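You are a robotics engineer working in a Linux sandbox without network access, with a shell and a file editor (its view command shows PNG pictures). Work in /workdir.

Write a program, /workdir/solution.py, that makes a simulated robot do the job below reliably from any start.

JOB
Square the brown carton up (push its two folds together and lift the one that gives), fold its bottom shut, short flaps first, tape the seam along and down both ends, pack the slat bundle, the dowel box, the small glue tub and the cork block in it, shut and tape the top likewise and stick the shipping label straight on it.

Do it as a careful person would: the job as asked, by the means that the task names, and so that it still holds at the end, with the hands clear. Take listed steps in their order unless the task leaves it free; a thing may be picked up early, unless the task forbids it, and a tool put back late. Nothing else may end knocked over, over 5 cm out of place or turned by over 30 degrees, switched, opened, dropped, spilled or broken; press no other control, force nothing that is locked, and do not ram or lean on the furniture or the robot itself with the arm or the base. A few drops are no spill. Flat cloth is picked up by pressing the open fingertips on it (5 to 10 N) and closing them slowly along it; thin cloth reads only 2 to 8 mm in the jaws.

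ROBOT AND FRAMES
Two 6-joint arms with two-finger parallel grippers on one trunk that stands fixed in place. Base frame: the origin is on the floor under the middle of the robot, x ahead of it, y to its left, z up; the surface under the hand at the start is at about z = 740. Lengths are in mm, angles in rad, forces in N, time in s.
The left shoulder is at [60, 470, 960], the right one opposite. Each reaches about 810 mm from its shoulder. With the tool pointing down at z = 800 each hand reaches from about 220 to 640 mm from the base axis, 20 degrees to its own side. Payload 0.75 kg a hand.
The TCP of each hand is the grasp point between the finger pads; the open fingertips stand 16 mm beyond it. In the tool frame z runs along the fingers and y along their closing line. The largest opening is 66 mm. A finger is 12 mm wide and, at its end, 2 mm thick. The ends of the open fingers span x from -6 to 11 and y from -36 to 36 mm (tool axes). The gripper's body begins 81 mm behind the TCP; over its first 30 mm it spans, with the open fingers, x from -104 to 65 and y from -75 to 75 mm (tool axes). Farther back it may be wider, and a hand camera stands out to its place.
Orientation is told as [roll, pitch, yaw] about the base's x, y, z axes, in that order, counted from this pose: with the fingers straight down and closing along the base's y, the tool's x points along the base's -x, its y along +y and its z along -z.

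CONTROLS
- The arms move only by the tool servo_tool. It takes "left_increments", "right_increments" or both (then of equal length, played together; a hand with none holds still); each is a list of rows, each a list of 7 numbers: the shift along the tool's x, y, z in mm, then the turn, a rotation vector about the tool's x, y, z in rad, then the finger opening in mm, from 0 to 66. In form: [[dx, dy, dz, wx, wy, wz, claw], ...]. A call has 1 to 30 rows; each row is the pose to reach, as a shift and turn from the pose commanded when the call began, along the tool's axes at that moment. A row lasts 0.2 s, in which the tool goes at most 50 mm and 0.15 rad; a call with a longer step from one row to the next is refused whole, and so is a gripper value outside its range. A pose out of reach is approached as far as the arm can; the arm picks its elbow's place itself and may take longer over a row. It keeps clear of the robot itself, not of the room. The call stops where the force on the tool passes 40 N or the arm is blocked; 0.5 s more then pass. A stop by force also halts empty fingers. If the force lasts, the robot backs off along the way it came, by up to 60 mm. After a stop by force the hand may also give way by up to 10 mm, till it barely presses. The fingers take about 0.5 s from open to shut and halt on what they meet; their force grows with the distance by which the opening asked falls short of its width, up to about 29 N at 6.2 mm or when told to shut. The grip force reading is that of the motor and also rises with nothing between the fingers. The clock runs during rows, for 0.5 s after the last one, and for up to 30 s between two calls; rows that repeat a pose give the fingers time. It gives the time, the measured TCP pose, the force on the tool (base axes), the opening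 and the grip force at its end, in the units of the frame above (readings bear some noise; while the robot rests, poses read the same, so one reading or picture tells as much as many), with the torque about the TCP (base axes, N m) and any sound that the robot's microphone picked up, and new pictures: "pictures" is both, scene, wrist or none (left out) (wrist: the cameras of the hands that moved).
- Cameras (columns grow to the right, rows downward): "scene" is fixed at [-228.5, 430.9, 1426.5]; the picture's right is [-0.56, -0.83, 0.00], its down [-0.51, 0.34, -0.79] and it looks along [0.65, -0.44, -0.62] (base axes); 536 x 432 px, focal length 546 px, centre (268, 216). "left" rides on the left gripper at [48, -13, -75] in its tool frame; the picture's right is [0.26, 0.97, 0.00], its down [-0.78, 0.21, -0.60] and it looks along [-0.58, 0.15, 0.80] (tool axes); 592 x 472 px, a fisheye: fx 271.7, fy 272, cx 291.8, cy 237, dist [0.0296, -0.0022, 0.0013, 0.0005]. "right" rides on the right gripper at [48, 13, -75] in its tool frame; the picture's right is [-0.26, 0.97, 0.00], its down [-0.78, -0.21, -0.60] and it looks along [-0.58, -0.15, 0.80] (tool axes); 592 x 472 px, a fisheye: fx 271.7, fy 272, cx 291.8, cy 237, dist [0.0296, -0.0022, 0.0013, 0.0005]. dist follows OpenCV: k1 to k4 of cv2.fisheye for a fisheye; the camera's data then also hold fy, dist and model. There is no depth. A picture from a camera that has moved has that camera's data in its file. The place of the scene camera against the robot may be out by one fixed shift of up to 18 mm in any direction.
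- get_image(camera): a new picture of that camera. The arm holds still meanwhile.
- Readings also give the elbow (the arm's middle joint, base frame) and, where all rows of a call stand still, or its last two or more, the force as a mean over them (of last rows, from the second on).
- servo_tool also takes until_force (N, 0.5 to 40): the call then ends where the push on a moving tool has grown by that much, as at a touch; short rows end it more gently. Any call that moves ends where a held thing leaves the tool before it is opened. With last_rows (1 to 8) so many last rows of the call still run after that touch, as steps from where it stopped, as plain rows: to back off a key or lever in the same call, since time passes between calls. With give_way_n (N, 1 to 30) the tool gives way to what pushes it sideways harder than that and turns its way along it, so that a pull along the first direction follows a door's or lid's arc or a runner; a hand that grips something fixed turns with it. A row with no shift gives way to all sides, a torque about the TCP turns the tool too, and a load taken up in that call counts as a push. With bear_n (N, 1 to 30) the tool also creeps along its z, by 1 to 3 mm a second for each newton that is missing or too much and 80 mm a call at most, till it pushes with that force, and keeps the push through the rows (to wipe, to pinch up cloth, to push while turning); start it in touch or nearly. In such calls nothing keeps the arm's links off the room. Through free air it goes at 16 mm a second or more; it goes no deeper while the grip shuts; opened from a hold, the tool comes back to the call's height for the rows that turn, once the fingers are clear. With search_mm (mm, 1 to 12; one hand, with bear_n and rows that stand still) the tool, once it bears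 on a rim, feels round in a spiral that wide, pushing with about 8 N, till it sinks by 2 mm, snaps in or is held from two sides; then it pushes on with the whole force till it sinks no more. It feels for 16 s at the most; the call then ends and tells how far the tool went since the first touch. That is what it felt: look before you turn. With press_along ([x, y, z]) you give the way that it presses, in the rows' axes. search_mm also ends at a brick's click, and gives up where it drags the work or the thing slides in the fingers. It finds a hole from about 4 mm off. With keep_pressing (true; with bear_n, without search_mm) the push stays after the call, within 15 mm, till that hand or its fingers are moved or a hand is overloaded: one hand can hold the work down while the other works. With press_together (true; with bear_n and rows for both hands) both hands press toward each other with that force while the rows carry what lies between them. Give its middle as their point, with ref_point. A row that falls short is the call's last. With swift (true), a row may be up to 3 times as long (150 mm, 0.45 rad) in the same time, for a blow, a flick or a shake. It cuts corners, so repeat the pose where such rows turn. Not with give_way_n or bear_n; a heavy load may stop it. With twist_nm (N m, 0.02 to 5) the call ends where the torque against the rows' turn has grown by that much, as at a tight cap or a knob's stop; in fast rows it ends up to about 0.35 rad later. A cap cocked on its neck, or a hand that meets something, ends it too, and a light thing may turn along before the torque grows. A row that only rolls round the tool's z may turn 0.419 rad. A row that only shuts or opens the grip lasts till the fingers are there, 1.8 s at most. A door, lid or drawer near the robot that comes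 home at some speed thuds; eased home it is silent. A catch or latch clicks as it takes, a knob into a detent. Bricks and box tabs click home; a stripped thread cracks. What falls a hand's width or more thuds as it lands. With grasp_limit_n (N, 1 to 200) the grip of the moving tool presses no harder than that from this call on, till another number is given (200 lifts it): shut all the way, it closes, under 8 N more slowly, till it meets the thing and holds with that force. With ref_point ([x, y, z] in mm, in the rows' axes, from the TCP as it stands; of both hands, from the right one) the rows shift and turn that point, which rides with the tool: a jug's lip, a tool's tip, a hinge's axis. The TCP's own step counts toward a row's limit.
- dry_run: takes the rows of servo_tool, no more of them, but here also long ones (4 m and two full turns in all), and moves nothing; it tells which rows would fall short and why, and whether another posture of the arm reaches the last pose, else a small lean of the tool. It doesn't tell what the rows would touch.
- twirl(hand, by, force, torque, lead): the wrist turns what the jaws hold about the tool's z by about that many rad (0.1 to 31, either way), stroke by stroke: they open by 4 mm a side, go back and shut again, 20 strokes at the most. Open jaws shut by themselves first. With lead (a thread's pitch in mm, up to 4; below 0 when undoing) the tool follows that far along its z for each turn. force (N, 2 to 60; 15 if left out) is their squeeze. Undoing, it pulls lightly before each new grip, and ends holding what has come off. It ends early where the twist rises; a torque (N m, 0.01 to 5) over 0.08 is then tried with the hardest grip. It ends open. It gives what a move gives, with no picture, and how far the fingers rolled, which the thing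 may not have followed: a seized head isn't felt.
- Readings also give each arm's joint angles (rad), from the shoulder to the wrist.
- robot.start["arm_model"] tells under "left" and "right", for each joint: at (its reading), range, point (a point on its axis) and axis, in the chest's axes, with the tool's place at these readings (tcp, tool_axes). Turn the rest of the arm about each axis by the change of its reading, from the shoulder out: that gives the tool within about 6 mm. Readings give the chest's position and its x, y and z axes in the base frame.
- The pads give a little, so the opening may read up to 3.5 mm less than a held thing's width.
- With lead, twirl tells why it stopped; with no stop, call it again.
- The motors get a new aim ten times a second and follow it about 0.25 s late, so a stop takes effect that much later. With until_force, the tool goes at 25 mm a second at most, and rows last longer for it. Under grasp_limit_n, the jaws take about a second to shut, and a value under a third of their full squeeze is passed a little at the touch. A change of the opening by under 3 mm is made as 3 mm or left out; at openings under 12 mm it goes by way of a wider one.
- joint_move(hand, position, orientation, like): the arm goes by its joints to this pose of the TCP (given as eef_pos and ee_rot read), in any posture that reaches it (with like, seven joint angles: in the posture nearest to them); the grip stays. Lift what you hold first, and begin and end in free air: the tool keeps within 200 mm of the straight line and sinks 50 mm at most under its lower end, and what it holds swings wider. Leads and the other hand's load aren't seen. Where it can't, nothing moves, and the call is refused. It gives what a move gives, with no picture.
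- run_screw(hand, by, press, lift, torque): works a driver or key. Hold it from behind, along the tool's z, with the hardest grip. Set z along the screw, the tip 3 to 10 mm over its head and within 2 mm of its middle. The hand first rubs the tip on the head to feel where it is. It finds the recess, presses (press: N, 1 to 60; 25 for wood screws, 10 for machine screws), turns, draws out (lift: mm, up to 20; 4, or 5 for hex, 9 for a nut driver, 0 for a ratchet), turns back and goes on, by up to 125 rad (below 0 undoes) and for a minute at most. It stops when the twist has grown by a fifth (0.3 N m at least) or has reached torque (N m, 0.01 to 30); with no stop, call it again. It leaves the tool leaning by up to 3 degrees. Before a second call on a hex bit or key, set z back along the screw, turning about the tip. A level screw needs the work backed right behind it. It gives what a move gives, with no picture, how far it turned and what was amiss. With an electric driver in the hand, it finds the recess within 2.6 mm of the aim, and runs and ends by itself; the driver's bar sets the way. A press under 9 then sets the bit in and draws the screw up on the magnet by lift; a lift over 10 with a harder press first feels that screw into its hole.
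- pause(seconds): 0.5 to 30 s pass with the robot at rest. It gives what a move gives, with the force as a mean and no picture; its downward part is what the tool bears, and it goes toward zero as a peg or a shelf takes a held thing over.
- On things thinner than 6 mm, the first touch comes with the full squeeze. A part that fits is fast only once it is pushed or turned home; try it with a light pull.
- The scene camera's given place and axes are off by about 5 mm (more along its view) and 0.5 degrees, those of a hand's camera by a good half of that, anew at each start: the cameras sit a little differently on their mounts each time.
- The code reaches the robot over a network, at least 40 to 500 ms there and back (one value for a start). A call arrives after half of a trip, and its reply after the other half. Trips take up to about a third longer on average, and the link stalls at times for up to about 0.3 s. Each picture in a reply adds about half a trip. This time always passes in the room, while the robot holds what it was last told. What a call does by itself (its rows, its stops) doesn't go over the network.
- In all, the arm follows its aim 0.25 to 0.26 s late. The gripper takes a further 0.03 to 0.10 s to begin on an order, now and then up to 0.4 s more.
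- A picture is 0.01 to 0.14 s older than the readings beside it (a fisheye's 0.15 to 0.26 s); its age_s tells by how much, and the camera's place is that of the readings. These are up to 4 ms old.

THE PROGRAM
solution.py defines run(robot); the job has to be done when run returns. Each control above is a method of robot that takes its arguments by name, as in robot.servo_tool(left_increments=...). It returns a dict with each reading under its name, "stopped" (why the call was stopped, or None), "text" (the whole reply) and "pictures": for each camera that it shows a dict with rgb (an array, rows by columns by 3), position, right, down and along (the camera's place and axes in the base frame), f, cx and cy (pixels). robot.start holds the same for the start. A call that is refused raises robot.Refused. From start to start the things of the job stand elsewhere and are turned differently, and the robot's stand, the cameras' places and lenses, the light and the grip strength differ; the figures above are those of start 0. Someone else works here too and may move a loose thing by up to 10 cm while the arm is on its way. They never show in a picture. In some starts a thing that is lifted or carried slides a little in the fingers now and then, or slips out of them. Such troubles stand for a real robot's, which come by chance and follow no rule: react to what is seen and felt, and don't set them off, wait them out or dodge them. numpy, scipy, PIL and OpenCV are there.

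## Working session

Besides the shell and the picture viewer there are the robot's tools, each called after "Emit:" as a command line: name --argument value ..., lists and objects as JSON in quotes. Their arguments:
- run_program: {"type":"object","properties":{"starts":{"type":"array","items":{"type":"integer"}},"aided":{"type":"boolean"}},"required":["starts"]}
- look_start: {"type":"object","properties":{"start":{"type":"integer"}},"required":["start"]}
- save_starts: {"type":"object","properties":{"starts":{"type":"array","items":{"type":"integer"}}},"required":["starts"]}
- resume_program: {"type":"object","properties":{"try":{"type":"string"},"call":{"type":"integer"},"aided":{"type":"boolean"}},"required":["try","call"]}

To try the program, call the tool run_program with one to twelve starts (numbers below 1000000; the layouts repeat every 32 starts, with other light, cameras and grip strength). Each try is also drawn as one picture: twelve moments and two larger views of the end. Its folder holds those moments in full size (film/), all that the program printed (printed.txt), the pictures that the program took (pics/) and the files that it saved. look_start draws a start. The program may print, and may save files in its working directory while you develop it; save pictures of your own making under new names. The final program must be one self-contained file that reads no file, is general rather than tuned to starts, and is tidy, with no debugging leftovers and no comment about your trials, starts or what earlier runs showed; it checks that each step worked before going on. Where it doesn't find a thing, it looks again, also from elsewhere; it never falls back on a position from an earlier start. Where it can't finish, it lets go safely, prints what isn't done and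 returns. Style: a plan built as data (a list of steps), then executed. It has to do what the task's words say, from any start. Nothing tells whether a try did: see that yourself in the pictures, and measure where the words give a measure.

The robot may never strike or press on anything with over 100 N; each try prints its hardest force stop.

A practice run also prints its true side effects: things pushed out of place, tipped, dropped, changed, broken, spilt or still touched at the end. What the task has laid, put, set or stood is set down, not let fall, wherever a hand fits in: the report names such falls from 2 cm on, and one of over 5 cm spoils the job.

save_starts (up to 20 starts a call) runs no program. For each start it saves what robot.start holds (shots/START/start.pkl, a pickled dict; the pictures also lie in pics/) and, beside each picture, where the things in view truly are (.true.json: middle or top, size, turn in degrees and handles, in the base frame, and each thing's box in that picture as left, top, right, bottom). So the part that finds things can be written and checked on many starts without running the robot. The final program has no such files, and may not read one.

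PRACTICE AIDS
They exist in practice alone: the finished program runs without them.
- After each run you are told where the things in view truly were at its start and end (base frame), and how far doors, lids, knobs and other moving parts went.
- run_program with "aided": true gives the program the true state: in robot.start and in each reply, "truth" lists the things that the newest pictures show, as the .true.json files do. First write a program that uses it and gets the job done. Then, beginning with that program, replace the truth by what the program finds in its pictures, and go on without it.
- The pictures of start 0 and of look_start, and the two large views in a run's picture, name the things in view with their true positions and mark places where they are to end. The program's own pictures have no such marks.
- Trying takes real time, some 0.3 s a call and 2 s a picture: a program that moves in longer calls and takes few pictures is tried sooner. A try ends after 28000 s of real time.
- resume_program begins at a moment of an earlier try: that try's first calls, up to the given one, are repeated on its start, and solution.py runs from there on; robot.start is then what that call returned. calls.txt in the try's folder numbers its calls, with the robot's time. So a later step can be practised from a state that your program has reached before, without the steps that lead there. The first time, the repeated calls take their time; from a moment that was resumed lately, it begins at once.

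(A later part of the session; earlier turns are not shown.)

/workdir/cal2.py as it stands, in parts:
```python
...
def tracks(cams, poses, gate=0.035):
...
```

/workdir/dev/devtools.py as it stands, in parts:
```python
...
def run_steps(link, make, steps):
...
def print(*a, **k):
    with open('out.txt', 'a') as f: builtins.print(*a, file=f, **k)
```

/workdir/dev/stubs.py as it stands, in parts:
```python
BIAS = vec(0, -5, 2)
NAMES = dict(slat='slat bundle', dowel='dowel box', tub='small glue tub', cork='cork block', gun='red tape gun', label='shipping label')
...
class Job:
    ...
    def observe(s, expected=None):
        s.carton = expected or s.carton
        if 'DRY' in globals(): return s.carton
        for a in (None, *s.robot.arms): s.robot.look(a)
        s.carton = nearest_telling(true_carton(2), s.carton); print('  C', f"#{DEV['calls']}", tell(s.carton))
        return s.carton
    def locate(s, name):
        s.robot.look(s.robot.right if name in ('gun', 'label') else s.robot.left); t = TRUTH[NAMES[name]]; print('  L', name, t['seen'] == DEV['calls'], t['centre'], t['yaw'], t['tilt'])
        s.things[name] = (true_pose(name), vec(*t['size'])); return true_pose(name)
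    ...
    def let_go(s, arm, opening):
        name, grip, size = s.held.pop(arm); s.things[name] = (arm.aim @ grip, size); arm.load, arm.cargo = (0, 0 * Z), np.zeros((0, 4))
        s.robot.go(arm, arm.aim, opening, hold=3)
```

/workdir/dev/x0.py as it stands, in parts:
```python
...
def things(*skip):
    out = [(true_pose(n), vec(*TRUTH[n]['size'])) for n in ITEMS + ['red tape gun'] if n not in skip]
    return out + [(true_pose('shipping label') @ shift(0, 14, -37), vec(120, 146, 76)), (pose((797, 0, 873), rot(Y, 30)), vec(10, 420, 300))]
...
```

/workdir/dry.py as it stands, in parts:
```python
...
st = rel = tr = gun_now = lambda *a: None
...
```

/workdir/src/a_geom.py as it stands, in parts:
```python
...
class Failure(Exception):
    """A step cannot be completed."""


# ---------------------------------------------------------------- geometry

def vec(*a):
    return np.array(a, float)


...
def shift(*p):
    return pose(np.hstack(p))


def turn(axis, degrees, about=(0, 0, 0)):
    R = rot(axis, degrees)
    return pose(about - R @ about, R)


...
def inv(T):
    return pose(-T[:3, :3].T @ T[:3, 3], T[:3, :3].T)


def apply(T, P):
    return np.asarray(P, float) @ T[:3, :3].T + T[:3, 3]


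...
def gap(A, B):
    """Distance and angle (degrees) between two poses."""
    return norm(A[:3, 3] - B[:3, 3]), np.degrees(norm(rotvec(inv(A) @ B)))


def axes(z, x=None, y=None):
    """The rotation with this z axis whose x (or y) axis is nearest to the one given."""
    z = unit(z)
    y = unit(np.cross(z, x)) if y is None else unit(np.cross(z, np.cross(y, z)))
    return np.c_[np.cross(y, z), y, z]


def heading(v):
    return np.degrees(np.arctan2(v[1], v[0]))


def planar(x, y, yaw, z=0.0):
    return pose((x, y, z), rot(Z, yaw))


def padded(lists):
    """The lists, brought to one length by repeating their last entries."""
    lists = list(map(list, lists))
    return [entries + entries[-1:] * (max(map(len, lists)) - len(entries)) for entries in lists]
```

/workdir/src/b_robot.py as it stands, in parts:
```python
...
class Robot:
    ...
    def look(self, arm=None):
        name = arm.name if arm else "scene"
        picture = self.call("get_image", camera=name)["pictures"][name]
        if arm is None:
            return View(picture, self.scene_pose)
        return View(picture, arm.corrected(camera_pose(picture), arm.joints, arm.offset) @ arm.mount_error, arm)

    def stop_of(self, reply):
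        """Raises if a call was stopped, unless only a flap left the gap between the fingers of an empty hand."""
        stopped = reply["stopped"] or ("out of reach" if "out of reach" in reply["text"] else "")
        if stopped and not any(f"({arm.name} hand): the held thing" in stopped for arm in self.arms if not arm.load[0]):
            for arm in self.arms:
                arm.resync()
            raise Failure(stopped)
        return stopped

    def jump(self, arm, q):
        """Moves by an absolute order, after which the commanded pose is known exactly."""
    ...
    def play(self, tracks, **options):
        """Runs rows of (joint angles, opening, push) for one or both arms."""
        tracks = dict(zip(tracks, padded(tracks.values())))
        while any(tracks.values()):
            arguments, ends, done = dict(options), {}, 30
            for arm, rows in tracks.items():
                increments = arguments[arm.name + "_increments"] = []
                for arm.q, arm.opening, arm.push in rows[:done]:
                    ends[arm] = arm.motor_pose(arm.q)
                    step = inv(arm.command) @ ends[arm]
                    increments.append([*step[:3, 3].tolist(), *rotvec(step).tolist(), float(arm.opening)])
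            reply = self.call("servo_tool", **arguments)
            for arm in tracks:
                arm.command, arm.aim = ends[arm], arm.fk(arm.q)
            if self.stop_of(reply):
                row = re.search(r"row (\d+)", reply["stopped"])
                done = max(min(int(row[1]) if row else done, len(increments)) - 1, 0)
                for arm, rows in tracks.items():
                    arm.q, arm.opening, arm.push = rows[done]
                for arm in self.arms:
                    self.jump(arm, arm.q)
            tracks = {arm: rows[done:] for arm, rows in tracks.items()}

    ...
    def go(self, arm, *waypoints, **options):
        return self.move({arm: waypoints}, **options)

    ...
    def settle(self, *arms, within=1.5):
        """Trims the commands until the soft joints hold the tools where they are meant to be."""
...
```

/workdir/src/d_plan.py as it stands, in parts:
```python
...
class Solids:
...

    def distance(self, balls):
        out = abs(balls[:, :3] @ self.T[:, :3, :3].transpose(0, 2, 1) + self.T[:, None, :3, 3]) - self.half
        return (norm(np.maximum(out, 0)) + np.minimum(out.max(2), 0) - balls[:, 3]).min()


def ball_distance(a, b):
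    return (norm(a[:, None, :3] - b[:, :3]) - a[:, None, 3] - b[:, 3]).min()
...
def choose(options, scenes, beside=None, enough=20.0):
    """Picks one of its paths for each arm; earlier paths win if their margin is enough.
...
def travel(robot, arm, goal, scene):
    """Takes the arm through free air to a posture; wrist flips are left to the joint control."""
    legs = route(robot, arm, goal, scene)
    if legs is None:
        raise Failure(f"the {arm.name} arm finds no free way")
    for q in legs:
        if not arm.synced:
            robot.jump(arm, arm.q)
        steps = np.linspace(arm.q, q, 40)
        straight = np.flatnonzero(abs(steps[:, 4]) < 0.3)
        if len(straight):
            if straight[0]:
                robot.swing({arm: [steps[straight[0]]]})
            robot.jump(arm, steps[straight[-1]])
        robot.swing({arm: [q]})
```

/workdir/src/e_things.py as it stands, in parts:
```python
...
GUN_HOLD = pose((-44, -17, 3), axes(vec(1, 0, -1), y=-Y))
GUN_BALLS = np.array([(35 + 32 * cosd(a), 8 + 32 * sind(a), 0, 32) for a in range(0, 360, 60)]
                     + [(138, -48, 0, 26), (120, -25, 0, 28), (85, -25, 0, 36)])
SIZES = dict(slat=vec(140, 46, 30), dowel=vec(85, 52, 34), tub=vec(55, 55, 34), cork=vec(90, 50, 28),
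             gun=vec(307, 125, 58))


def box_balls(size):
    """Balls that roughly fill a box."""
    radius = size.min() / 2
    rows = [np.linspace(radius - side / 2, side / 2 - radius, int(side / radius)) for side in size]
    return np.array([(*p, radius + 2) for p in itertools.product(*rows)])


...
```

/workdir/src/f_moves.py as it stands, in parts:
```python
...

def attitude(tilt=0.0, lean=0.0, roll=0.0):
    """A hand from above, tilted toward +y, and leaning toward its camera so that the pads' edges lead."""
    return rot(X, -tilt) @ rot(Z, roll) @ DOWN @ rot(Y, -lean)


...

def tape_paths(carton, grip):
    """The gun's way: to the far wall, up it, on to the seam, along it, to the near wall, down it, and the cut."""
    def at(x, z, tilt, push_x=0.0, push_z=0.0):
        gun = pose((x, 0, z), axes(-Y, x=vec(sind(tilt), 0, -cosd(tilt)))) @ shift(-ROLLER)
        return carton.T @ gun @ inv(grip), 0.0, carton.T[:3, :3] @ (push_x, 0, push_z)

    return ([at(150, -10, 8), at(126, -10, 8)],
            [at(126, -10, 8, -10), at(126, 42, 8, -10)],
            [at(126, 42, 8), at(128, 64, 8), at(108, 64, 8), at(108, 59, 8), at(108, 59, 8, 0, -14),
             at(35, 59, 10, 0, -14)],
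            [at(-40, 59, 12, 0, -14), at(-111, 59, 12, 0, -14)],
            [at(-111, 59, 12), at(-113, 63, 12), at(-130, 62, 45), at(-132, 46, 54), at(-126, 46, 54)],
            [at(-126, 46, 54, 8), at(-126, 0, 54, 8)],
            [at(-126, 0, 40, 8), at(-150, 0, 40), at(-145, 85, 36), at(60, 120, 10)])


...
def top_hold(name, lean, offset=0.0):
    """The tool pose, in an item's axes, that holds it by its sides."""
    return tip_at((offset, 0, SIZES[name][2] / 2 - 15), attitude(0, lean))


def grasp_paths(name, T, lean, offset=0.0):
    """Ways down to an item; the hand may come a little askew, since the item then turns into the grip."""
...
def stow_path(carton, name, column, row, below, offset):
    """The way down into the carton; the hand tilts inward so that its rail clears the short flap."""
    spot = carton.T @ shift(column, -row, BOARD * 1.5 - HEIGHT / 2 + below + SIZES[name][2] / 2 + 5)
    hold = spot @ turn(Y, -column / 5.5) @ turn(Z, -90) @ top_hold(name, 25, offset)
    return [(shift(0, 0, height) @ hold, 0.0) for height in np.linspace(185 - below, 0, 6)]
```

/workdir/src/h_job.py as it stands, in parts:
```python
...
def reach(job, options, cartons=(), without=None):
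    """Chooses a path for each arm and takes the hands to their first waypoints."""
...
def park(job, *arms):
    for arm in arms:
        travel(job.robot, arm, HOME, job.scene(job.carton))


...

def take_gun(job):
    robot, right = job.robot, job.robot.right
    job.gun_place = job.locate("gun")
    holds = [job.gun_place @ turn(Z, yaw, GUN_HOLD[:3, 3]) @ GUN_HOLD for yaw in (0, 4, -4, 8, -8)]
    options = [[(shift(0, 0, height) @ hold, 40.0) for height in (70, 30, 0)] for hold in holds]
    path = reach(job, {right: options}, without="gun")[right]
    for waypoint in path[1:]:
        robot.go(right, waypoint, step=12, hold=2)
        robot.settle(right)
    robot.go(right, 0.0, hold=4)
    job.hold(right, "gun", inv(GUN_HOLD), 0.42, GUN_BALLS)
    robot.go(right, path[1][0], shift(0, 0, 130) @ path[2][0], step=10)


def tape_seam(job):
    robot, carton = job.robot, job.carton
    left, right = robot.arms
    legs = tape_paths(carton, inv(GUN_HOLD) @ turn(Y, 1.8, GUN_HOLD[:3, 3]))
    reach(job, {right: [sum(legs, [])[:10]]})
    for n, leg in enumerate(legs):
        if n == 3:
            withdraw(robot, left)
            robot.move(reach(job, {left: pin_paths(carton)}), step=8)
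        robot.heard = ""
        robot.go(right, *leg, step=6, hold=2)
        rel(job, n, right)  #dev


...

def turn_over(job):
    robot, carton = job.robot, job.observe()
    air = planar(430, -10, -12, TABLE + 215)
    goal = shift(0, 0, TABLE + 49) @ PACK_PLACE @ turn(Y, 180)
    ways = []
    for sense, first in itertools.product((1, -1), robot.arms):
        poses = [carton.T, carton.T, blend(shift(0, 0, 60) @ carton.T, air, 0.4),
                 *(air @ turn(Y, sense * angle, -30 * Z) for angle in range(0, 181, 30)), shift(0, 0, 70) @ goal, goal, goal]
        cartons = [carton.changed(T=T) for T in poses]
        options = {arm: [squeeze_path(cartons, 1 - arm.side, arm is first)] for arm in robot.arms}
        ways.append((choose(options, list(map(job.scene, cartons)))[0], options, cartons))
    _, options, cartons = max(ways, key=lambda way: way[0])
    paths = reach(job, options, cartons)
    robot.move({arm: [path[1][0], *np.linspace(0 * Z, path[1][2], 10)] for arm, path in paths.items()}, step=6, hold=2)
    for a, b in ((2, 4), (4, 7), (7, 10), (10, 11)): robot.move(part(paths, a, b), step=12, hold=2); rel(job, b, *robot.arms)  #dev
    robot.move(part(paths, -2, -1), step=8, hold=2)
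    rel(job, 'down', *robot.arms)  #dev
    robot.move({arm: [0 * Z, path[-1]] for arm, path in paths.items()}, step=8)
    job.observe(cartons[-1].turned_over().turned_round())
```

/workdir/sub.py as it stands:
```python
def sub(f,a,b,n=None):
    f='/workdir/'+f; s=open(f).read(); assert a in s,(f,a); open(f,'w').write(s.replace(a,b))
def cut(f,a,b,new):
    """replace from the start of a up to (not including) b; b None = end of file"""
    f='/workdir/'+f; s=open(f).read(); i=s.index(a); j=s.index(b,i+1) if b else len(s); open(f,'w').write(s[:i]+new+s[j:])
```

```bash
cd /workdir && cat dev/devtools.py dev/stubs.py dev/y1.py mk.sh o.sh dry.py py sub.py; cat dev/x0.py dev/x1_square.py dev/x1_stand.py
```

```text
import pickle, os, glob, time, traceback
np.set_printoptions(precision=2, suppress=True, linewidth=200)
LOG = []; TRUTH = {}; DEV = dict(calls=0, quiet=True, time=0)
_call = Robot.call
def _devcall(self, control, **a):
    r = _call(self, control, **a)
    DEV['calls'] += 1
    DEV['time'] = r.get('time', DEV['time'])
    for t in r.get('truth') or []: TRUTH[t['name']] = dict(t, seen=DEV['calls'])
    extra = [l for l in r['text'].split('\n') if not l.startswith(('left_', 'right_', 'time', 'chest', 'taken', 'stops so far', 'left joints', 'right joints'))]
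    extra += [l for l in r['text'].split('\n') if l.startswith(('left_', 'right_')) and l.split(':')[0].split('_', 1)[1] not in ('eef_pos', 'ee_rot', 'contact_force', 'mean force', 'ft_torque', 'width', 'gripper_force', 'joint angles', 'elbow')]
    if extra or r['stopped']: print('  !', DEV['calls'], r['stopped'], extra)
    return r
Robot.call = _devcall
_play = Robot.play
def _devplay(self, tracks, **o):
    before = {a.name: a.q for a in tracks}
    r = _play(self, tracks, **o)
    LOG.append(('play', DEV['calls'], {a.name: dict(q0=before[a.name], rows=np.array([x[0] for x in tracks[a]]), trim=a.trim.copy(), q=a.joints + a.offset, now=a.now, aim=a.aim, force=a.force, torque=a.torque, width=a.width, stopped=r) for a in tracks}))
    return r
Robot.play = _devplay
_look = Robot.look
def _devlook(self, arm=None):
    v = _look(self, arm)
    LOG.append(('view', DEV['calls'], dict({k: x for k, x in vars(v).items() if k != 'arm'}, name=arm.name if arm else 'scene', truth=dict(TRUTH), step=DEV.get('step'), hands={a.name: (a.now, a.joints + a.offset, a.width) for a in self.arms})))
    return v
Robot.look = _devlook
def st(tag, *arms):
    for a in arms:
        print(f"{tag} #{DEV['calls']} {a.name[0]}", a.now[:3, 3].round(0), 'err', (a.now - a.aim)[:3, 3].round(1), np.degrees(rotvec(a.now @ inv(a.aim))).round(1), 'F', a.force.round(0), 'w', a.width, a.squeeze)
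def tr(tag='', *more):
    o = []
    for n, t in TRUTH.items():
        if t['seen'] < DEV['calls']: continue
        if 'now' in t: o.append(''.join(w[0] for w in n.split()[2:]) + f"={t['now']:.0f}")
        elif n == 'brown carton' or any(m in n for m in more): o.insert(0, f"{n.split()[-1]} {t['centre']} yaw {t['yaw']} tilt {t['tilt']}")
    print('  T', tag, f"#{DEV['calls']}", ' '.join(o))
def dump_state(job):
    link = job.robot.link; job.robot.link = None
    try: s = pickle.dumps(_flat(job))
    finally: job.robot.link = link
    return s
def _flat(o, memo=None):
    memo = {} if memo is None else memo
    if type(o).__name__ in globals() and hasattr(o, '__dict__') and type(o) is globals()[type(o).__name__]:
        if id(o) in memo: return ('@ref', id(o))
        memo[id(o)] = 1; return ('@obj', id(o), type(o).__name__, {k: _flat(v, memo) for k, v in vars(o).items()})
    if isinstance(o, dict): return ('@dict', [(_flat(k, memo), _flat(v, memo)) for k, v in o.items()])
    if isinstance(o, (list, tuple)): return ('@seq', type(o), [_flat(v, memo) for v in o])
    return o
def _unflat(o, memo):
    if not isinstance(o, tuple): return o
    if o[0] == '@ref': return memo[o[1]]
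    if o[0] == '@dict': return {_unflat(k, memo): _unflat(v, memo) for k, v in o[1]}
    if o[0] == '@seq': return o[1](_unflat(v, memo) for v in o[2])
    x = memo[o[1]] = object.__new__(globals()[o[2]])
    for k, v in o[3].items(): x.__dict__[k] = _unflat(v, memo)
    return x
def checkpoint(job, name):
    pickle.dump((dump_state(job), DEV['calls'], dict(TRUTH), name), open(f"ck_{DEV['time']:.1f}_{job.robot.right.reading[0, 3]:.0f}.pkl", 'wb'))
    print(f"CK {name} call {DEV['calls']} t={DEV['time']:.0f}")
def restore(link):
    """job and the name of the last finished step, if this is a resumed try"""
    for t in link.start.get('truth') or []: TRUTH[t['name']] = dict(t, seen=0)
    if link.start['time'] < 0.3: return None, None
    fs = [(abs(float(f.split('_')[-2]) - link.start['time']) + abs(float(f.split('_')[-1][:-4]) - link.start['right_eef_pos'][0]) // 2, -os.path.getmtime(f), f) for f in glob.glob('/workdir/runs/*/ck_*.pkl') if f.split('/')[-2].split('start')[1].split('_')[0] == os.getcwd().split('start')[1].split('_')[0]]
    f = min(fs); s, DEV['calls'], t, name = pickle.load(open(f[2], 'rb')); print('restored', f[2][14:], name, round(f[0], 2))
    for k, v in t.items(): TRUTH.setdefault(k, v)
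    job = upgrade(_unflat(pickle.loads(s), {})); job.robot.link = link
    for a in job.robot.arms:
        a.read(link.start)
        for k in ('push', 'pushing'): a.__dict__.setdefault(k, np.zeros(3))
        a.__dict__.setdefault('cargo', np.zeros((0, 4))); a.__dict__.setdefault('synced', False)
    return job, name
def run_steps(link, make, steps):
    job, done = restore(link)
    if job is None: job = make(link)
    names = steps.split()
    try:
        for s in names[names.index(done) + 1 if done else 0:]:
            DEV['step'] = s; globals()[s](job); checkpoint(job, s)
    except Failure as e: print('FAILURE', DEV['step'], e)
    except Exception: print(traceback.format_exc()[-900:])
    finally: pickle.dump(LOG, open('log.pkl', 'wb'))
import builtins
def print(*a, **k):
    with open('out.txt', 'a') as f: builtins.print(*a, file=f, **k)

BIAS = vec(0, -5, 2)
NAMES = dict(slat='slat bundle', dowel='dowel box', tub='small glue tub', cork='cork block', gun='red tape gun', label='shipping label')
def true_pose(name):
    t = TRUTH[NAMES.get(name, name)]; return pose(t['centre'] + BIAS, rot(Z, t['yaw']))
def explain(options, scenes):
    """what limits each arm's best path, and the hand-hand distance"""
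    tracks = []
    for arm, paths in options.items():
        rs = [rate(arm, p, scenes) for p in paths]; k = int(np.argmax([r[0] for r in rs])); m, qs = rs[k]; p = paths[k]
        print(arm.name, [round(max(-99, r[0])) for r in rs])
        if qs is None:
            for n, w in enumerate(p): print('   ', n, [(q.round(1).tolist(), round(ease(arm, q))) for q in arm.postures(w[0])])
            continue
        print('  ease', [round(ease(arm, q)) for q in qs]); print('  dist', [round(s.distance(arm_balls(arm, q, 0)[len(FINGER_BALLS):])) for q, s in zip(qs, itertools.cycle(scenes))])
        tracks.append([loaded_balls(arm, q, w[1]) for q, w in zip(qs, p)])
    if len(tracks) == 2: print('  hands', [round(d) for d in map(ball_distance, *tracks)])
def true_carton(since=3):
    fresh = {n[13:]: t for n, t in TRUTH.items() if n.startswith('brown carton') and 'centre' in t and t['seen'] >= max(x['seen'] for x in TRUTH.values()) - since}
    sides = ['back', 'right', 'front', 'left']
    a = [180 - t['now'] if n == 'back wall' else t['now'] for n, t in fresh.items() if n.endswith('wall')]
    names = [s + ' wall' if s != 'front' else '' for s in sides] + [f'{s} {e} flap' for e in ('bottom', 'top') for s in sides]
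    c = Carton(np.eye(4), np.mean(a) if a else 90, [TRUTH.get('brown carton ' + n, {}).get('now', 0) for n in names[4:]])
    P = np.array([(T[:3, 3], fresh[n]['centre'] + BIAS) for n, (T, _) in zip(names, c.boxes()) if n in fresh]); m = P.mean(0)
    U, _, V = np.linalg.svd((P[:, 1] - m[1]).T @ (P[:, 0] - m[0])); R = U @ np.diag([1, 1, np.linalg.det(U @ V)]) @ V
    return c.changed(T=pose(m[1] - R @ m[0], R))

def nearest_telling(c, like):
    return min((c, c.turned_round(), c.turned_over(), c.turned_over().turned_round()), key=lambda k: gap(k.T, like.T)[1])
def tell(c): return f"{c.T[:3, 3].round(0)} yaw {heading(c.T[:3, 0]):.1f} z {c.T[:3, 2].round(2)} corner {c.corner:.1f} {c.flaps.round(0)}"
def rel(job, tag, *arms):
    R = job.carton.T[:3, :3]
    for a in arms: job.robot.look(a)
    c = nearest_telling(true_carton(len(arms) - 1), job.carton)
    print(tag, f"#{DEV['calls']}", *[f"{((a.now - a.aim)[:3, 3] @ R).round()} F{(a.force @ R).round()} w{a.width:.0f}" for a in arms], '|', tell(c))
def upgrade(job):
    if hasattr(job, 'bot'): job.robot = job.__dict__.pop('bot')
    job.robot.__dict__.setdefault('heard', '')
    if not hasattr(job, 'things'):
        job.things = {k: (true_pose(k), vec(*TRUTH[n]['size'])) for k, n in NAMES.items() if k != 'label'}; job.held = {}
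        job.things.update(feeder=(true_pose('label') @ shift(0, 14, -37), vec(120, 146, 76)), card=(pose((797, 0, 873), rot(Y, 30)), vec(10, 420, 300)))
    return job
class Job:
    def __init__(s, link): s.robot = Robot(link)
    def scene(s, carton, without=None): return Solids(carton.boxes() + [b for n, b in s.things.items() if n != without])
    def observe(s, expected=None):
        s.carton = expected or s.carton
        if 'DRY' in globals(): return s.carton
        for a in (None, *s.robot.arms): s.robot.look(a)
        s.carton = nearest_telling(true_carton(2), s.carton); print('  C', f"#{DEV['calls']}", tell(s.carton))
        return s.carton
    def locate(s, name):
        s.robot.look(s.robot.right if name in ('gun', 'label') else s.robot.left); t = TRUTH[NAMES[name]]; print('  L', name, t['seen'] == DEV['calls'], t['centre'], t['yaw'], t['tilt'])
        s.things[name] = (true_pose(name), vec(*t['size'])); return true_pose(name)
    def hold(s, arm, name, grip, kg, balls):
        s.held[arm] = (name, grip, s.things.pop(name)[1]); arm.load, arm.cargo = (kg, grip[:3, 3]), np.c_[apply(grip, balls[:, :3]), balls[:, 3]]
    def let_go(s, arm, opening):
        name, grip, size = s.held.pop(arm); s.things[name] = (arm.aim @ grip, size); arm.load, arm.cargo = (0, 0 * Z), np.zeros((0, 4))
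        s.robot.go(arm, arm.aim, opening, hold=3)
def run(link): run_steps(link, Job, 'stand slide_to_work fold_short_flaps fold_front_flap fold_back_flap take_gun tape_seam return_gun turn_over')
#!/bin/bash
cd /workdir; cat src/*.py dev/devtools.py $(for f in "$@"; do echo dev/$f.py; done) > solution.py; python3 -m py_compile solution.py
#!/bin/bash
/workdir/out.sh ${1:-40} 400 | sed 's/array//g; s/[][()]//g; s/\.,//g; s/\. / /g; s/-0 /0 /g; s/np.float64//g; s/  */ /g' | cut -c1-${2:-170}
"""dry.py RUN STEP : runs solution.py kinematically from the checkpoint after STEP in run RUN"""
import sys, glob, os, builtins
exec(compile(open('/workdir/solution.py').read(), 'solution.py', 'exec'))
print = builtins.print; os.chdir('/tmp'); DRY = True
def restore(link):
    for f in glob.glob(f'/workdir/runs/{sys.argv[1].zfill(3)}*/ck_*.pkl'):
        s, DEV['calls'], t, name = pickle.load(open(f, 'rb'))
        if name == sys.argv[2]: break
    else: raise SystemExit('no such checkpoint')
    TRUTH.update(t); job = upgrade(_unflat(pickle.loads(s), {}))
    for a in job.robot.arms:
        for k in ('push', 'pushing'): a.__dict__.setdefault(k, np.zeros(3))
        a.__dict__.setdefault('cargo', np.zeros((0, 4))); a.__dict__.setdefault('synced', False)
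    return job, name
ROWS = [0]
def _set(a, q):
    a.q, a.aim, a.joints = q, a.fk(q), q - a.offset; a.reading = a.fk(a.joints)
def play(self, tracks, **o):
    ROWS[0] += max(map(len, tracks.values())) + 3
    ms = []
    for k in range(max(map(len, tracks.values()))):
        ms.append(ball_distance(*[loaded_balls(a, a.q, a.opening) for a in self.arms]))
        for a, rows in tracks.items():
            q, w, a.push = rows[min(k, len(rows) - 1)]
            d = gap(a.aim, a.fk(q))
            if d[0] > 48 or d[1] > 8.3 or abs(q - a.q).max() > .5: print('LONG ROW', a.name, d, q - a.q)
            _set(a, q); a.opening = a.width = w
    L, R = self.arms; m = ball_distance(*[loaded_balls(a, a.q, a.opening) for a in self.arms])
    m = min(m, *ms)
    if m < 8: print('HANDS CLOSE', round(m), 'bare', round(ball_distance(*[arm_balls(a, a.q, a.opening) for a in self.arms])))
def jump(self, a, q): _set(a, q); a.synced = True; ROWS[0] += 8
Robot.play, Robot.jump, Robot.look, Robot.call = play, jump, lambda *a: None, lambda *a, **k: dict(text='', stopped=None)
st = rel = tr = gun_now = lambda *a: None
checkpoint = lambda j, n: print('ok', n, ROWS[0] / 5)
run(None)
#!/bin/bash
cd /workdir; PYTHONPATH=$PYTHONPATH:/workdir exec python3 "$@"
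def sub(f,a,b,n=None):
    f='/workdir/'+f; s=open(f).read(); assert a in s,(f,a); open(f,'w').write(s.replace(a,b))
def cut(f,a,b,new):
    """replace from the start of a up to (not including) b; b None = end of file"""
    f='/workdir/'+f; s=open(f).read(); i=s.index(a); j=s.index(b,i+1) if b else len(s); open(f,'w').write(s[:i]+new+s[j:])
class Job:
    def __init__(s, link): s.bot = Robot(link)
SURVEY = [[0.77, -0.03, 1.59, -0.14, 0.86, 0.88], [1.37, -0.2, 2.03, -1.02, 1.28, -1.73], [-0.17, 0.7, 0.85, 0.93, 1.87, -1.22], [-0.09, 0.35, 1.66, 1.17, 1.0, -1.04],
          [-0.44, -0.2, 2.4, 1.33, 1.08, -1.23], [-0.15, 0.55, 1.68, 1.53, 1.42, 1.19], [0.7, 0.15, 1.98, 1.29, -0.57, 2.6], [0.45, 0.1, 2.22, -1.01, -0.53, 2.23]]
def cal(j):
    b = j.bot; views = []
    for a in b.arms: b.jump(a, HOME)
    views.append(b.look())
    for q in SURVEY:
        b.swing({a: [vec(*q)] for a in b.arms}, hold=3); st('v', *b.arms)
        views += [b.look(a) for a in b.arms]
    b.swing({a: [HOME] for a in b.arms}, hold=2); st('home', *b.arms)
    t = time.process_time(); calibrate(b, views); print('cpu', time.process_time() - t)

BIAS = vec(0, -5, 2)
def true_pose(name):
    t = TRUTH[name]; return pose(t['centre'] + BIAS, rot(Z, t['yaw']))
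ITEMS = ['slat bundle', 'dowel box', 'small glue tub', 'cork block']
def things(*skip):
    out = [(true_pose(n), vec(*TRUTH[n]['size'])) for n in ITEMS + ['red tape gun'] if n not in skip]
    return out + [(true_pose('shipping label') @ shift(0, 14, -37), vec(120, 146, 76)), (pose((797, 0, 873), rot(Y, 30)), vec(10, 420, 300))]
def lying():
    a = TRUTH[max((n for n in TRUTH if n.endswith(('left wall', 'right wall'))), key=lambda n: TRUTH[n]['seen'])]['now']
    return Carton(true_pose('brown carton') @ pose((75 * cosd(a), 0, 1.5 + 75 * sind(a)), axes(-Y, y=Z)), a)
def approach(b, options, scenes, now):
    m, picks = choose(options, scenes); print('  pick', round(m, 1), picks and {a.name: (p[0], p[1][0]) for a, p in picks.items()})
    if m < 0:
        if not picks:
            for a, (w, paths) in options.items():
                if choose({a: (w, paths)}, scenes)[1]: continue
                for p in sorted(paths, key=lambda p: sum(not a.postures(T) for T in p))[:2]: print('   ', a.name, [[q[3:].round(1).tolist() for q in a.postures(T)] for T in p])
        for a, p in (picks or {}).items():
            for q, s in zip(p[1], scenes): why(a, q, options[a][0], s)
        raise Failure('no way')
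    for a, (i, qs) in picks.items():
        if a.opening != options[a][0]: b.go(a, float(options[a][0]))
        travel(b, a, qs[0], now)
    return [p[0] for p in picks.values()]
def leaning(tilts, azs, rolls):
    return [rot(Z, az) @ rot(Y, t) @ rot(Z, r) @ DOWN for t in tilts for az in azs for r in rolls]
def watch(b, arm, target, scene, azs, els=(35, 50, 20), dists=(230, 300)):
    """put arm's camera on the side az (heading from the target to the eye)"""
    paths = []
    for d in dists:
      for az in azs:
        for el in els:
          u = vec(cosd(el) * cosd(az), cosd(el) * sind(az), sind(el))
          for r in (0, 180, 90, -90):
            R = axes(-u, x=Z) @ rot(Z, r) @ rot(Y, 15)
            paths.append([pose(target + d * u, R) @ shift(-arm.mount[:3, 3])])
    approach(b, {arm: (66, paths)}, [scene], scene)
def gun_now(tag=''):
    t = TRUTH['red tape gun']; print('  gun', tag, t['seen'] == DEV['calls'], t['centre'], t['yaw'], t['tilt'], t['handles'], t['foot_top_z'])
def why(arm, q, opening, scene):
    B = arm_balls(arm, q, opening); d = [scene.distance(x[None]) for x in B]; k = len(FINGER_BALLS) + int(np.argmin(d[len(FINGER_BALLS):]))
    print('   why', arm.name, 'ease', round(ease(arm, q)), 'ball', B[k].round(), apply(inv(arm.fk(q)), B[k, :3]).round(), round(d[k]))

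def true_carton(since=3):
    fresh = {n[13:]: t for n, t in TRUTH.items() if n.startswith('brown carton') and 'centre' in t and t['seen'] >= max(x['seen'] for x in TRUTH.values()) - since}
    sides = ['back', 'right', 'front', 'left']
    a = [180 - t['now'] if n == 'back wall' else t['now'] for n, t in fresh.items() if n.endswith('wall')]
    names = [s + ' wall' if s != 'front' else '' for s in sides] + [f'{s} {e} flap' for e in ('bottom', 'top') for s in sides]
    c = Carton(np.eye(4), np.mean(a) if a else 90, [TRUTH.get('brown carton ' + n, {}).get('now', 0) for n in names[4:]])
    P = np.array([(T[:3, 3], fresh[n]['centre'] + BIAS) for n, (T, _) in zip(names, c.boxes()) if n in fresh]); m = P.mean(0)
    U, _, V = np.linalg.svd((P[:, 1] - m[1]).T @ (P[:, 0] - m[0])); R = U @ np.diag([1, 1, np.linalg.det(U @ V)]) @ V
    return c.changed(T=pose(m[1] - R @ m[0], R))
def see(j, tag='', cams='slr'):
    b = j.bot
    for k in cams: b.look(dict(s=None, l=b.left, r=b.right)[k])
    if 'DRY' in globals() and hasattr(j, 'carton'): return j.carton
    c = true_carton(len(cams) - 1)
    print('  C', tag, f"#{DEV['calls']}", c.T[:3, 3].round(0), 'yaw', round(heading(c.T[:3, 0]), 1), 'z', c.T[:3, 2].round(2), 'corner', round(c.corner, 1), c.flaps.round(0))
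    return c
RR = lambda t: axes(vec(0, sind(t), -cosd(t)), x=-X)
def wall(): return TRUTH['brown carton left wall']['now'], TRUTH['brown carton back wall']['now']
def square(j):
    b = j.bot; L, R = b.arms
    RL = RR(-35)
    pad = lambda y, z, t=15: tip_at(vec(433, y, z), RR(t)) @ shift(0, 33, 0)
    b.move({L: [(tip_at(vec(433, 215, 850), RL), 0), tip_at(vec(433, 200, 755), RL)], R: [(pad(-205, 880), 66), pad(-200, 760)]}, hold=2)
    b.move({L: [tip_at(vec(433, 192, 741), RL)], R: [pad(-200, 740)]}, step=4, hold=3)
    print('table', apply(L.now, Z * TIP), apply(R.now, (0, -33, TIP)))
    for z in (748, 750, 752, 754):
        b.go(R, pad(-198, z), step=6, hold=1); b.go(R, pad(-176, z), step=6, hold=1)
        print(z, 'contact', apply(R.now, (0, -33, TIP)))
        L.push, R.push = -22 * Y, 22 * Y
        b.move({R: [R.aim], L: [L.aim]}, hold=8)
        if b.go(R, pad(-176, z + 20), step=4, hold=3): break
        st(z, L, R); b.look(R); tr(wall())
        if wall()[1] < 176: return
        L.push, R.push = 0 * Y, 0 * Y
        b.move({R: [pad(-176, z)], L: [L.aim]}, step=4, hold=4)
    raise Failure('no')
def more(j):
    b = j.bot; L, R = b.arms
    dy = lambda a: -np.interp(a, (10, 98), (0, 130))
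    P = lambda a, r=150: tip_at(vec(436, -32 + dy(a) - r * cosd(a), 746 + r * sind(a)), RR(15 + min(a, 100) / 4)) @ shift(0, 33, 0)
    tip = apply(L.aim, Z * TIP); Q = lambda a: tip_at(tip + (0, dy(a), 2), RR(-np.interp(a, (45, 85), (35, 48))))
    L.push, R.push = -6 * Y, 6 * Y
    A = (20, 30, 45); b.move({R: list(map(P, A)), L: list(map(Q, A))}, step=6)
    L.push, R.push = -6 * Y, 3 * Y - 8 * Z
    A = (60, 70, 82, 90, 98); b.move({R: list(map(P, A)), L: list(map(Q, A))}, step=8, hold=2); st(98, L, R); b.look(R); tr(wall())
    R.push = -10 * Z; L.push = 0 * Y; b.move({L: [L.aim], R: [R.aim]}, hold=3)
    b.go(L, shift(0, 15, 3) @ L.aim, shift(0, 130, 40) @ L.aim, shift(0, 250, 150) @ L.aim, step=15); b.look(L); tr(wall())
    R.push = -5 * Z
    b.go(R, *map(P, (105, 110, 120, 130, 140)), step=8, hold=2); st(140, R); b.look(L); tr(wall())
    b.go(R, *map(P, (130, 120, 110, 100)), step=8, hold=2); st(100, R); b.look(L); tr(wall())
    R.push = 0 * Z; b.go(R, P(95, 152), P(88, 170), P(80, 230), step=6, hold=2); b.look(L); tr(wall()); b.look()
def run(link): run_steps(link, Job, 'cal square more')
def stand(j):
    b = j.bot; L, R = b.arms
    for a in b.arms: a.push = 0 * Z
    c = see(j); goal = planar(410, -55, -45, 742 + 120.5)
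    high = pose((*c.T[:2, 3], 890), c.T[:3, :3])
    over = shift(0, 0, 60) @ goal
    Ts = [c.T, c.T, high, shift(0, 0, 40) @ blend(high, over, .33), shift(0, 0, 40) @ blend(high, over, .67), over, goal, goal]
    print(Ts[4][2, 2])
    cs = [c.changed(T=T) for T in Ts]; scenes = [Solids(things() + x.boxes()) for x in cs]
    backs = (62, 0, 0, 0, 0, 0, 0, 70)
    plans = [(psi, r) for psi in (0, 20, -20, 35, -35, 45, -45) for r in (1, -1)]
    paths = [[x.walls()[0][0] @ pose((psi * .6, 1.75, 100), rot(Y, psi) @ axes(-Z, y=r * Y)) @ shift(0, 0, -k) for x, k in zip(cs, backs)] for psi, r in plans]
    for p in paths: p[0] = turn(Y, 8, apply(p[0], Z * TIP)) @ p[0]
    for a in b.arms: print(a.name, [round(rate(a, p, 30, scenes)[0]) if rate(a, p, 30, scenes)[1] else None for p in paths])
    travel(b, R, HOME, scenes[0])
    A = max(b.arms, key=lambda a: choose({a: (30, paths)}, scenes)[0])
    i, = approach(b, {A: (30, paths)}, scenes, scenes[0]); print(plans[i]); P = paths[i]
    b.go(A, P[0], hold=1); b.settle(A); b.go(A, P[1], step=15, hold=2); see(j, 'in', A.name[0]); b.go(A, 0., hold=4); st('grip', A); see(j, 'grip', 's' + A.name[0])
    b.go(A, P[2], step=15, hold=2); see(j, 'up', 's' + A.name[0])
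    b.go(A, *P[3:6], step=20, hold=2); j.carton = cs[5]; k = see(j, 'over', 's' + A.name[0])
    D = pose(P[5][:3, 3], over[:3, :3] @ k.T[:3, :3].T) @ shift(-P[5][:3, 3])
    G = inv(D @ k.T) @ D @ P[5]
    b.go(A, over @ G, hold=2); see(j, 'level', 's' + A.name[0])
    b.go(A, goal @ G, step=8, hold=2); st('down', A); see(j, 'down', 's' + A.name[0])
    b.go(A, 40., hold=4); b.go(A, A.aim @ shift(0, 0, -110)); j.carton = cs[-1]; j.carton = see(j, 'free')
def run(link): run_steps(link, Job, 'cal square more stand')
```

```bash
cd /workdir && cat o2.py && ls runs | tail -5 && cat runs/069*/out.txt | tail -20 | cut -c1-250 && python3 -c "
import json
for t in json.load(open('shots/15/pics/000_scene.true.json')) if False else []: print(t)
"; ls shots/15 shots/15/pics
```

```text
import glob, pickle, os, json, sys
for f in sorted(glob.glob('/workdir/src/*.py')): exec(compile(open(f).read(), f, 'exec'))
np.set_printoptions(precision=2, suppress=True, linewidth=200)
def shot(s):
    d = pickle.load(open(f'/workdir/shots/{s}/start.pkl', 'rb')); th = {}
    for c in ['scene', 'left', 'right']:
        for t in json.load(open(f'/workdir/shots/{s}/pics/000_{c}.true.json'))['things']: th.setdefault(t['name'], dict(t))
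    return d, th
def rundir(n=None, s='*'):
    if n is None: n = max(int(d.split('_')[0]) for d in os.listdir('/workdir/runs'))
    return sorted(glob.glob(f"/workdir/runs/{int(n):03d}_start{s}") or glob.glob(f"/workdir/runs/{int(n):03d}_*"))[0]
def runlog(n=None, s='*'): return pickle.load(open(rundir(n, s) + '/log.pkl', 'rb'))
def save(im, n='a'): cv2.imwrite(f'/workdir/v/{n}.png', im[..., ::-1] if im.ndim == 3 else im)
def tile(ims, cols):
    H=max(i.shape[0] for i in ims); W=max(i.shape[1] for i in ims); cols=min(cols,len(ims)); rows=(len(ims)+cols-1)//cols
    M=np.zeros((rows*H,cols*W,3),np.uint8)
    for k,i in enumerate(ims): M[k//cols*H:k//cols*H+i.shape[0],k%cols*W:k%cols*W+i.shape[1]]=i if i.ndim==3 else i[...,None]
    return M
_d = shot(15)[0]; LA, RA = Arm('left', _d), Arm('right', _d)
def views_of(n=None, s='*'):
    out = []
    for k, c, d in runlog(n, s):
        if k == 'view':
            v = object.__new__(View); v.__dict__.update(d); v.call = c; v.arm = {'left': LA, 'right': RA}.get(v.name); out.append(v)
    return out
def label(im, t):
    im = np.ascontiguousarray(im).copy(); cv2.putText(im, str(t), (3, 14), 0, .5, (255, 255, 0), 1); return im
def panels(T, wall=2, flaps={}):
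    """dict name -> (pose, size) ; pose origin at panel centre"""
    out = {}; t = 3.5
    P = T @ shift(-110, 0, t / 2)
    for name, w, a in (('f', 220, wall), ('r', 150, 180 - wall), ('b', 220, wall), ('l', 150, 0)):
        M = P @ shift(w / 2, 0, -t / 2); h = 45.5 if w == 220 else 42
        out[name + 'w'] = (M, vec(w, 2 * h, t))
        for e, s in (('b', -1), ('t', 1)):
            out[name + e + 'f'] = (M @ shift(0, s * h, 0) @ turn(X, s * flaps.get(name + e + 'f', 0)) @ shift(0, s * 37.5, 0), vec(w - 6, 75, t))
        P = P @ shift(w, 0, 0) @ turn(Y, -a)
    return out
def draw_box(im, v, T, size, col=(0, 255, 0), sc=1):
    c = np.array([[x, y, z] for x in (-.5, .5) for y in (-.5, .5) for z in (-.5, .5)]) * size
    for i in range(8):
        for k in (1, 2, 4):
            if not i & k:
                p = (v.project(apply(T, np.linspace(c[i], c[i | k], 12))) + .5) * sc - .5
                cv2.polylines(im, [np.clip(p * 16, -1e6, 1e6).astype(np.int32)], False, col, 1, cv2.LINE_AA, 4)
def up(im, sc): return cv2.resize(im, None, fx=sc, fy=sc, interpolation=cv2.INTER_CUBIC if sc > 1 else cv2.INTER_AREA)
def show(n, calls, cols=3, sc=1, crop=None, s='*'):
    ims = []
    for v in views_of(n, s):
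        if calls is None or v.call in calls:
            im = v.rgb if crop is None else v.rgb[crop[1]:crop[3], crop[0]:crop[2]]
            ims.append(label(up(im, sc), f'{v.call}{v.name}'))
    save(tile(ims, cols))
def rectify(v, T, x0, x1, y0, y1, sc=3, grid=20):
    xs, ys = np.arange(x0, x1, 1 / sc), np.arange(y1, y0, -1 / sc)
    G = np.stack([*np.meshgrid(xs, ys), np.zeros((len(ys), len(xs)))], -1)
    uv = v.project(apply(T, G)).astype(np.float32); im = cv2.remap(v.rgb, uv[..., 0], uv[..., 1], cv2.INTER_CUBIC)
    if grid:
        for x in range(int(np.ceil(x0 / grid)) * grid, int(x1), grid):
            cv2.putText(im, str(x), (int((x - x0) * sc) - 8, 10), 0, .35, (255, 255, 0), 1)
            for y in range(int(np.ceil(y0 / grid)) * grid, int(y1), grid):
                cv2.circle(im, (int((x - x0) * sc), int((y1 - y) * sc)), 1, (0, 255, 0), -1)
                cv2.putText(im, str(y), (0, int((y1 - y) * sc) + 4), 0, .35, (255, 255, 0), 1)
    return im
def explain(options, scenes):
    """what limits each arm's best path, and the hand-hand distance"""
    tracks = []
    for arm, paths in options.items():
        rs = [rate(arm, p, scenes) for p in paths]; k = int(np.argmax([r[0] for r in rs])); m, qs = rs[k]; p = paths[k]
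        print(arm.name, [round(max(-99, r[0])) for r in rs])
        if qs is None:
            for n, w in enumerate(p): print('   ', n, [(q.round(1).tolist(), round(ease(arm, q))) for q in arm.postures(w[0])])
            continue
        print('  ease', [round(ease(arm, q)) for q in qs]); print('  dist', [round(s.distance(arm_balls(arm, q, 0)[len(FINGER_BALLS):])) for q, s in zip(qs, itertools.cycle(scenes))])
        tracks.append([loaded_balls(arm, q, w[1]) for q, w in zip(qs, p)])
    if len(tracks) == 2: print('  hands', [round(d) for d in map(ball_distance, *tracks)])
065_start15
066_start15
067_start15
068_start15
069_start15
restored 065_start15/ck_213.6_438.pkl fold_short_flaps 0.2
  pick 16.5 {'left': ([0], array([ 1.03,  0.27,  1.4 , -0.25,  1.  ,  0.5 ]))}
lever #130 [1. 4. 1.] F[-1.  5.  6.] w13 [-1. -1. -2.] F[-0. -0.  3.] w28 | [392. -72. 863.] yaw -33.7 z [0. 0. 1.] corner 87.4 [32. 95. -1. 93.  0. -0.  1.  0.]
  C #134 [392. -72. 863.] yaw -33.4 z [-0. -0.  1.] corner 87.4 [32. 88. -1. 93.  0. -0.  1.  0.]
  pick 19.5 {'right': ([1], array([ 0.71, -0.11,  2.43, -1.2 , -0.66,  0.59]))}
  ! 140 stopped in row 3 (left hand): the held thing left the tool; the commanded pose is now the measured one ['stopped in row 3 (left hand): the held thing left the tool; the commanded pose is now the measured one']
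  C #148 [391. -73. 863.] yaw -33.5 z [-0.  0.  1.] corner 87.4 [33. 90. 90. 94. -1. -0.  2.  0.]
  C #152 [389. -76. 863.] yaw -33.5 z [-0. -0.  1.] corner 87.4 [13. 90. 90. 90. -3. -0.  5.  0.]
CK fold_front_flap call 152 t=258
  pick 11.2 {'left': ([0], array([0.81, 0.63, 0.81, 0.37, 1.61, 0.26]))}
back #159 [ 2. -6.  1.] F[ 7. -4.  9.] w32 [-0. -1. -1.] F[ 0.  3. 16.] w0 | [385. -82. 863.] yaw -33.6 z [-0. -0.  1.] corner 87.4 [90. 90. 90. 90. -3. -0. 10.  0.]
  C #163 [386. -80. 863.] yaw -33.5 z [-0. -0.  1.] corner 87.5 [90. 90. 90. 90. -1. -0.  8.  0.]
CK fold_back_flap call 163 t=276
  L gun False [462.0, -291.0, 769.0] 10.0 0
  pick 16.2 {'right': ([4], array([ 0.58,  0.18,  2.43, -2.  ,  0.41, -0.71]))}
  ! 175 stopped in row 6 (right hand): the held thing left the tool; the commanded pose is now the measured one ['stopped in row 6 (right hand): the held thing left the tool; the commanded pose is now the measured one']
FAILURE take_gun stopped in row 6 (right hand): the held thing left the tool; the commanded pose is now the measured one
shots/15:
pics
start.pkl

shots/15/pics:
000_left.json
000_left.png
000_left.true.json
000_right.json
000_right.png
000_right.true.json
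000_scene.json
000_scene.png
000_scene.true.json
```

```bash
cd /workdir && cat > /tmp/e.py <<'EOF'
from sub import *
sub('src/a_geom.py','''    """A step cannot be completed."""
''','''    """A step cannot be completed."""


class Slip(Failure):
    """What a hand held has left it."""
''')
sub('src/b_robot.py','''            raise Failure(stopped)''','''            raise (Slip if "the held thing" in stopped else Failure)(stopped)''')
cut('src/f_moves.py','def tape_paths','def tape_paths_x' if False else '    """The gun\'s way','''def gun_paths(T):
    holds = [T @ turn(Z, yaw, GUN_HOLD[:3, 3]) @ GUN_HOLD for yaw in (0, 4, -4, 8, -8, 12, -12)]
    return [[(shift(0, 0, height) @ hold, 44.0) for height in (110, 30, 0)] for hold in holds]


def tape_paths(carton, grip):
''')
sub('src/e_things.py','''             gun=vec(307, 125, 58))
''','''             gun=vec(307, 125, 58))
WEIGHTS = dict(slat=0.1, dowel=0.08, tub=0.08, cork=0.04, gun=0.42)
SQUEEZES = dict(slat=25, dowel=10, tub=10, cork=10, gun=200)
''')
cut('src/h_job.py','def take_gun','def tape_seam','''def pick(job, arm, name, ways, hold):
    """Takes a thing up; ways gives the paths down to it, and hold is the tool's pose in the thing's axes."""
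    robot = job.robot
    for _ in range(6):
        T = job.locate(name)
        path = reach(job, {arm: ways(T)}, without=name)[arm]
        seen = job.locate(name)
        if max(gap(seen, T) / vec(15, 6)) > 1:
            continue
        high, low, grasp = (seen @ inv(T) @ waypoint[0] for waypoint in path)
        for waypoint in (low, grasp):
            robot.go(arm, waypoint, step=12, hold=2)
            robot.settle(arm)
        robot.go(arm, 0.0, hold=6, grasp_limit_n=SQUEEZES[name])
        st('grip', arm)  #dev
        job.hold(arm, name, inv(hold))
        try:
            if arm.width > 12:
                robot.go(arm, low, high, step=10)
                return
        except Slip:
            job.locate(name); st('slip', arm)  #dev
        job.let_go(arm, path[0][1])
        robot.go(arm, high)
    raise Failure(f"the {name} does not stay in the hand")


def set_down(job, arm, paths, opening=66.0):
    """Lowers what the hand holds along one of these paths, lets go of it and returns the way it came."""
    robot = job.robot
    path = reach(job, {arm: [[(T, 0.0) for T, _ in path] for path in paths]})[arm]
    robot.go(arm, *path[1:-1], step=15, hold=2)
    robot.settle(arm)
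    robot.go(arm, path[-1], step=6, hold=2)
    st('down', arm); job.peek(job.held[arm][0])  #dev
    job.let_go(arm, opening)
    robot.go(arm, *(T for T, _ in path[-2::-1]), step=15, grasp_limit_n=200)


def take_gun(job):
    job.gun_place = job.locate("gun")
    pick(job, job.robot.right, "gun", gun_paths, GUN_HOLD)


''')
cut('src/h_job.py','    holds = [job.gun_place','def turn_over','''    set_down(job, right, gun_paths(job.gun_place), 44.0)
    job.locate("gun")
    park(job, right)


''')
open('/workdir/src/h_job.py','a').write('''

def bring_near(job, name, offset):
    """Moves an item that cannot be taken the way it is packed to a free spot where it can."""
    arm, T = job.robot.left, job.locate(name)
    scene = job.scene(job.carton, without=name)

    def margin(T, lean, offset=0.0, count=None):
        return choose({arm: grasp_paths(name, T, lean, offset)[:count]}, [scene], enough=8)[0]

    def room(T):
        balls = box_balls(SIZES[name])
        return scene.distance(np.c_[apply(T, balls[:, :3]), balls[:, 3]], aloft=True)

    if margin(T, PACK_LEAN, offset) < 0:
        lean = max((35, 43, 50, 12), key=lambda lean: margin(T, lean))
        spots = [planar(*spot, T[2, 3]) for spot in itertools.product((380, 430, 480), range(220, 620, 60), range(0, 180, 45))]
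        spot = max(sorted(spots, key=room)[-30:], key=lambda T: min(room(T) - 20, margin(T, lean, 0, 2), margin(T, PACK_LEAN, offset, 2)))
        pick(job, arm, name, lambda T: grasp_paths(name, T, lean), top_hold(name, lean))
        set_down(job, arm, grasp_paths(name, shift(0, 0, 2) @ spot, lean)[:2])


def pack(job, name, column, row, below, offset):
    left, right = job.robot.arms
    park(job, right)
    bring_near(job, name, offset)
    pick(job, left, name, lambda T: grasp_paths(name, T, PACK_LEAN, offset), top_hold(name, PACK_LEAN, offset))
    set_down(job, left, [stow_path(job.observe(), name, column, row, below, offset)], min(left.width + 14, 66.0))
    job.peek(name)  #dev
    del job.things[name]
''')
sub('src/f_moves.py','top_hold(name, 25, offset)','top_hold(name, PACK_LEAN, offset)')
sub('src/f_moves.py','''def attitude(''','''PACK_LEAN = 25


def attitude(''')
sub('src/d_plan.py','''    def distance(self, balls):
''','''    def distance(self, balls, aloft=False):
        """The least distance from the balls to the boxes; aloft leaves out the platform and the table."""
''')
sub('src/d_plan.py','- balls[:, 3]).min()\n\n\ndef ball_d','- balls[:, 3])[2 * aloft:].min()\n\n\ndef ball_d')
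cut('dev/stubs.py','    def hold(s','    def let_go','''    def peek(s, name):
        s.robot.look(s.robot.right if name in ('gun', 'label') else s.robot.left); t = TRUTH[NAMES[name]]; print('  P', name, t['seen'] == DEV['calls'], apply(inv(s.carton.T), t['centre'] + BIAS).round(), round(t['yaw'] - heading(s.carton.T[:3, 0])), t['tilt'])
    def hold(s, arm, name, grip):
        balls = GUN_BALLS if name == 'gun' else box_balls(SIZES[name])
        s.held[arm] = (name, grip, s.things.pop(name)[1]); arm.load, arm.cargo = (WEIGHTS[name], grip[:3, 3]), np.c_[apply(grip, balls[:, :3]), balls[:, 3]]
''')
sub('dev/stubs.py','''        s.robot.go(arm, arm.aim, opening, hold=3)''','''        s.robot.go(arm, opening, hold=3)''')
sub('dev/stubs.py','''        s.robot.look(s.robot.right if name in ('gun', 'label') else s.robot.left); t = TRUTH[NAMES[name]]; print('  L\'''','''        if 'DRY' in globals(): return s.things[name][0]
        s.robot.look(s.robot.right if name in ('gun', 'label') else s.robot.left); t = TRUTH[NAMES[name]]; print('  L\'''')
sub('src/b_robot.py','''        tracks = dict(zip(tracks, padded(tracks.values())))
''','''        tracks = dict(zip(tracks, padded(tracks.values())))
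        for arm in tracks:
            if not arm.synced:
                self.jump(arm, arm.q)
''')
sub('src/d_plan.py','''        if not arm.synced:
            robot.jump(arm, arm.q)
''','')
open('/workdir/dev/y1.py','w').write('''def p1(j): pack(j, 'slat', -42, 0, 0, 36)
def p2(j): pack(j, 'dowel', 42, 26, 0, 10)
def p3(j): pack(j, 'tub', -42, 36, 30, 0)
def p4(j): pack(j, 'cork', 42, 26, 34, 10)
slide2, short2, front2, back2, take2, tape2, return2 = slide_to_work, fold_short_flaps, fold_front_flap, fold_back_flap, take_gun, tape_seam, return_gun
def run(link): run_steps(link, Job, 'stand slide_to_work fold_short_flaps fold_front_flap fold_back_flap take_gun tape_seam return_gun turn_over' + (' p1 p2 p3 p4 slide2 short2 front2 back2 take2 tape2 return2' if 'DRY' in globals() else ''))
''')
EOF
./py /tmp/e.py && ./mk.sh stubs y1 && time python3 dry.py 69 fold_back_flap 2>&1 | cut -c1-200 | tail -50
```

```text
  pick 17.7 {'right': ([6], array([ 0.61,  0.06,  2.39, -1.53,  0.44, -1.13]))}
  pick 19.4 {'right': ([2], array([ 0.64,  0.08,  2.37, -1.45,  0.5 , -1.13]))}
  pick 20.0 {'right': ([0], array([ 0.64,  0.08,  2.37, -1.45,  0.5 , -1.13]))}
  pick 20.0 {'right': ([0], array([ 0.64,  0.08,  2.37, -1.45,  0.5 , -1.13]))}
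  pick 20.0 {'right': ([0], array([ 0.64,  0.08,  2.37, -1.45,  0.5 , -1.13]))}
  pick 20.0 {'right': ([0], array([ 0.64,  0.08,  2.37, -1.45,  0.5 , -1.13]))}
FAILURE take_gun the gun does not stay in the hand
real	0m1.181s
user	0m1.179s
sys	0m0.083s
```

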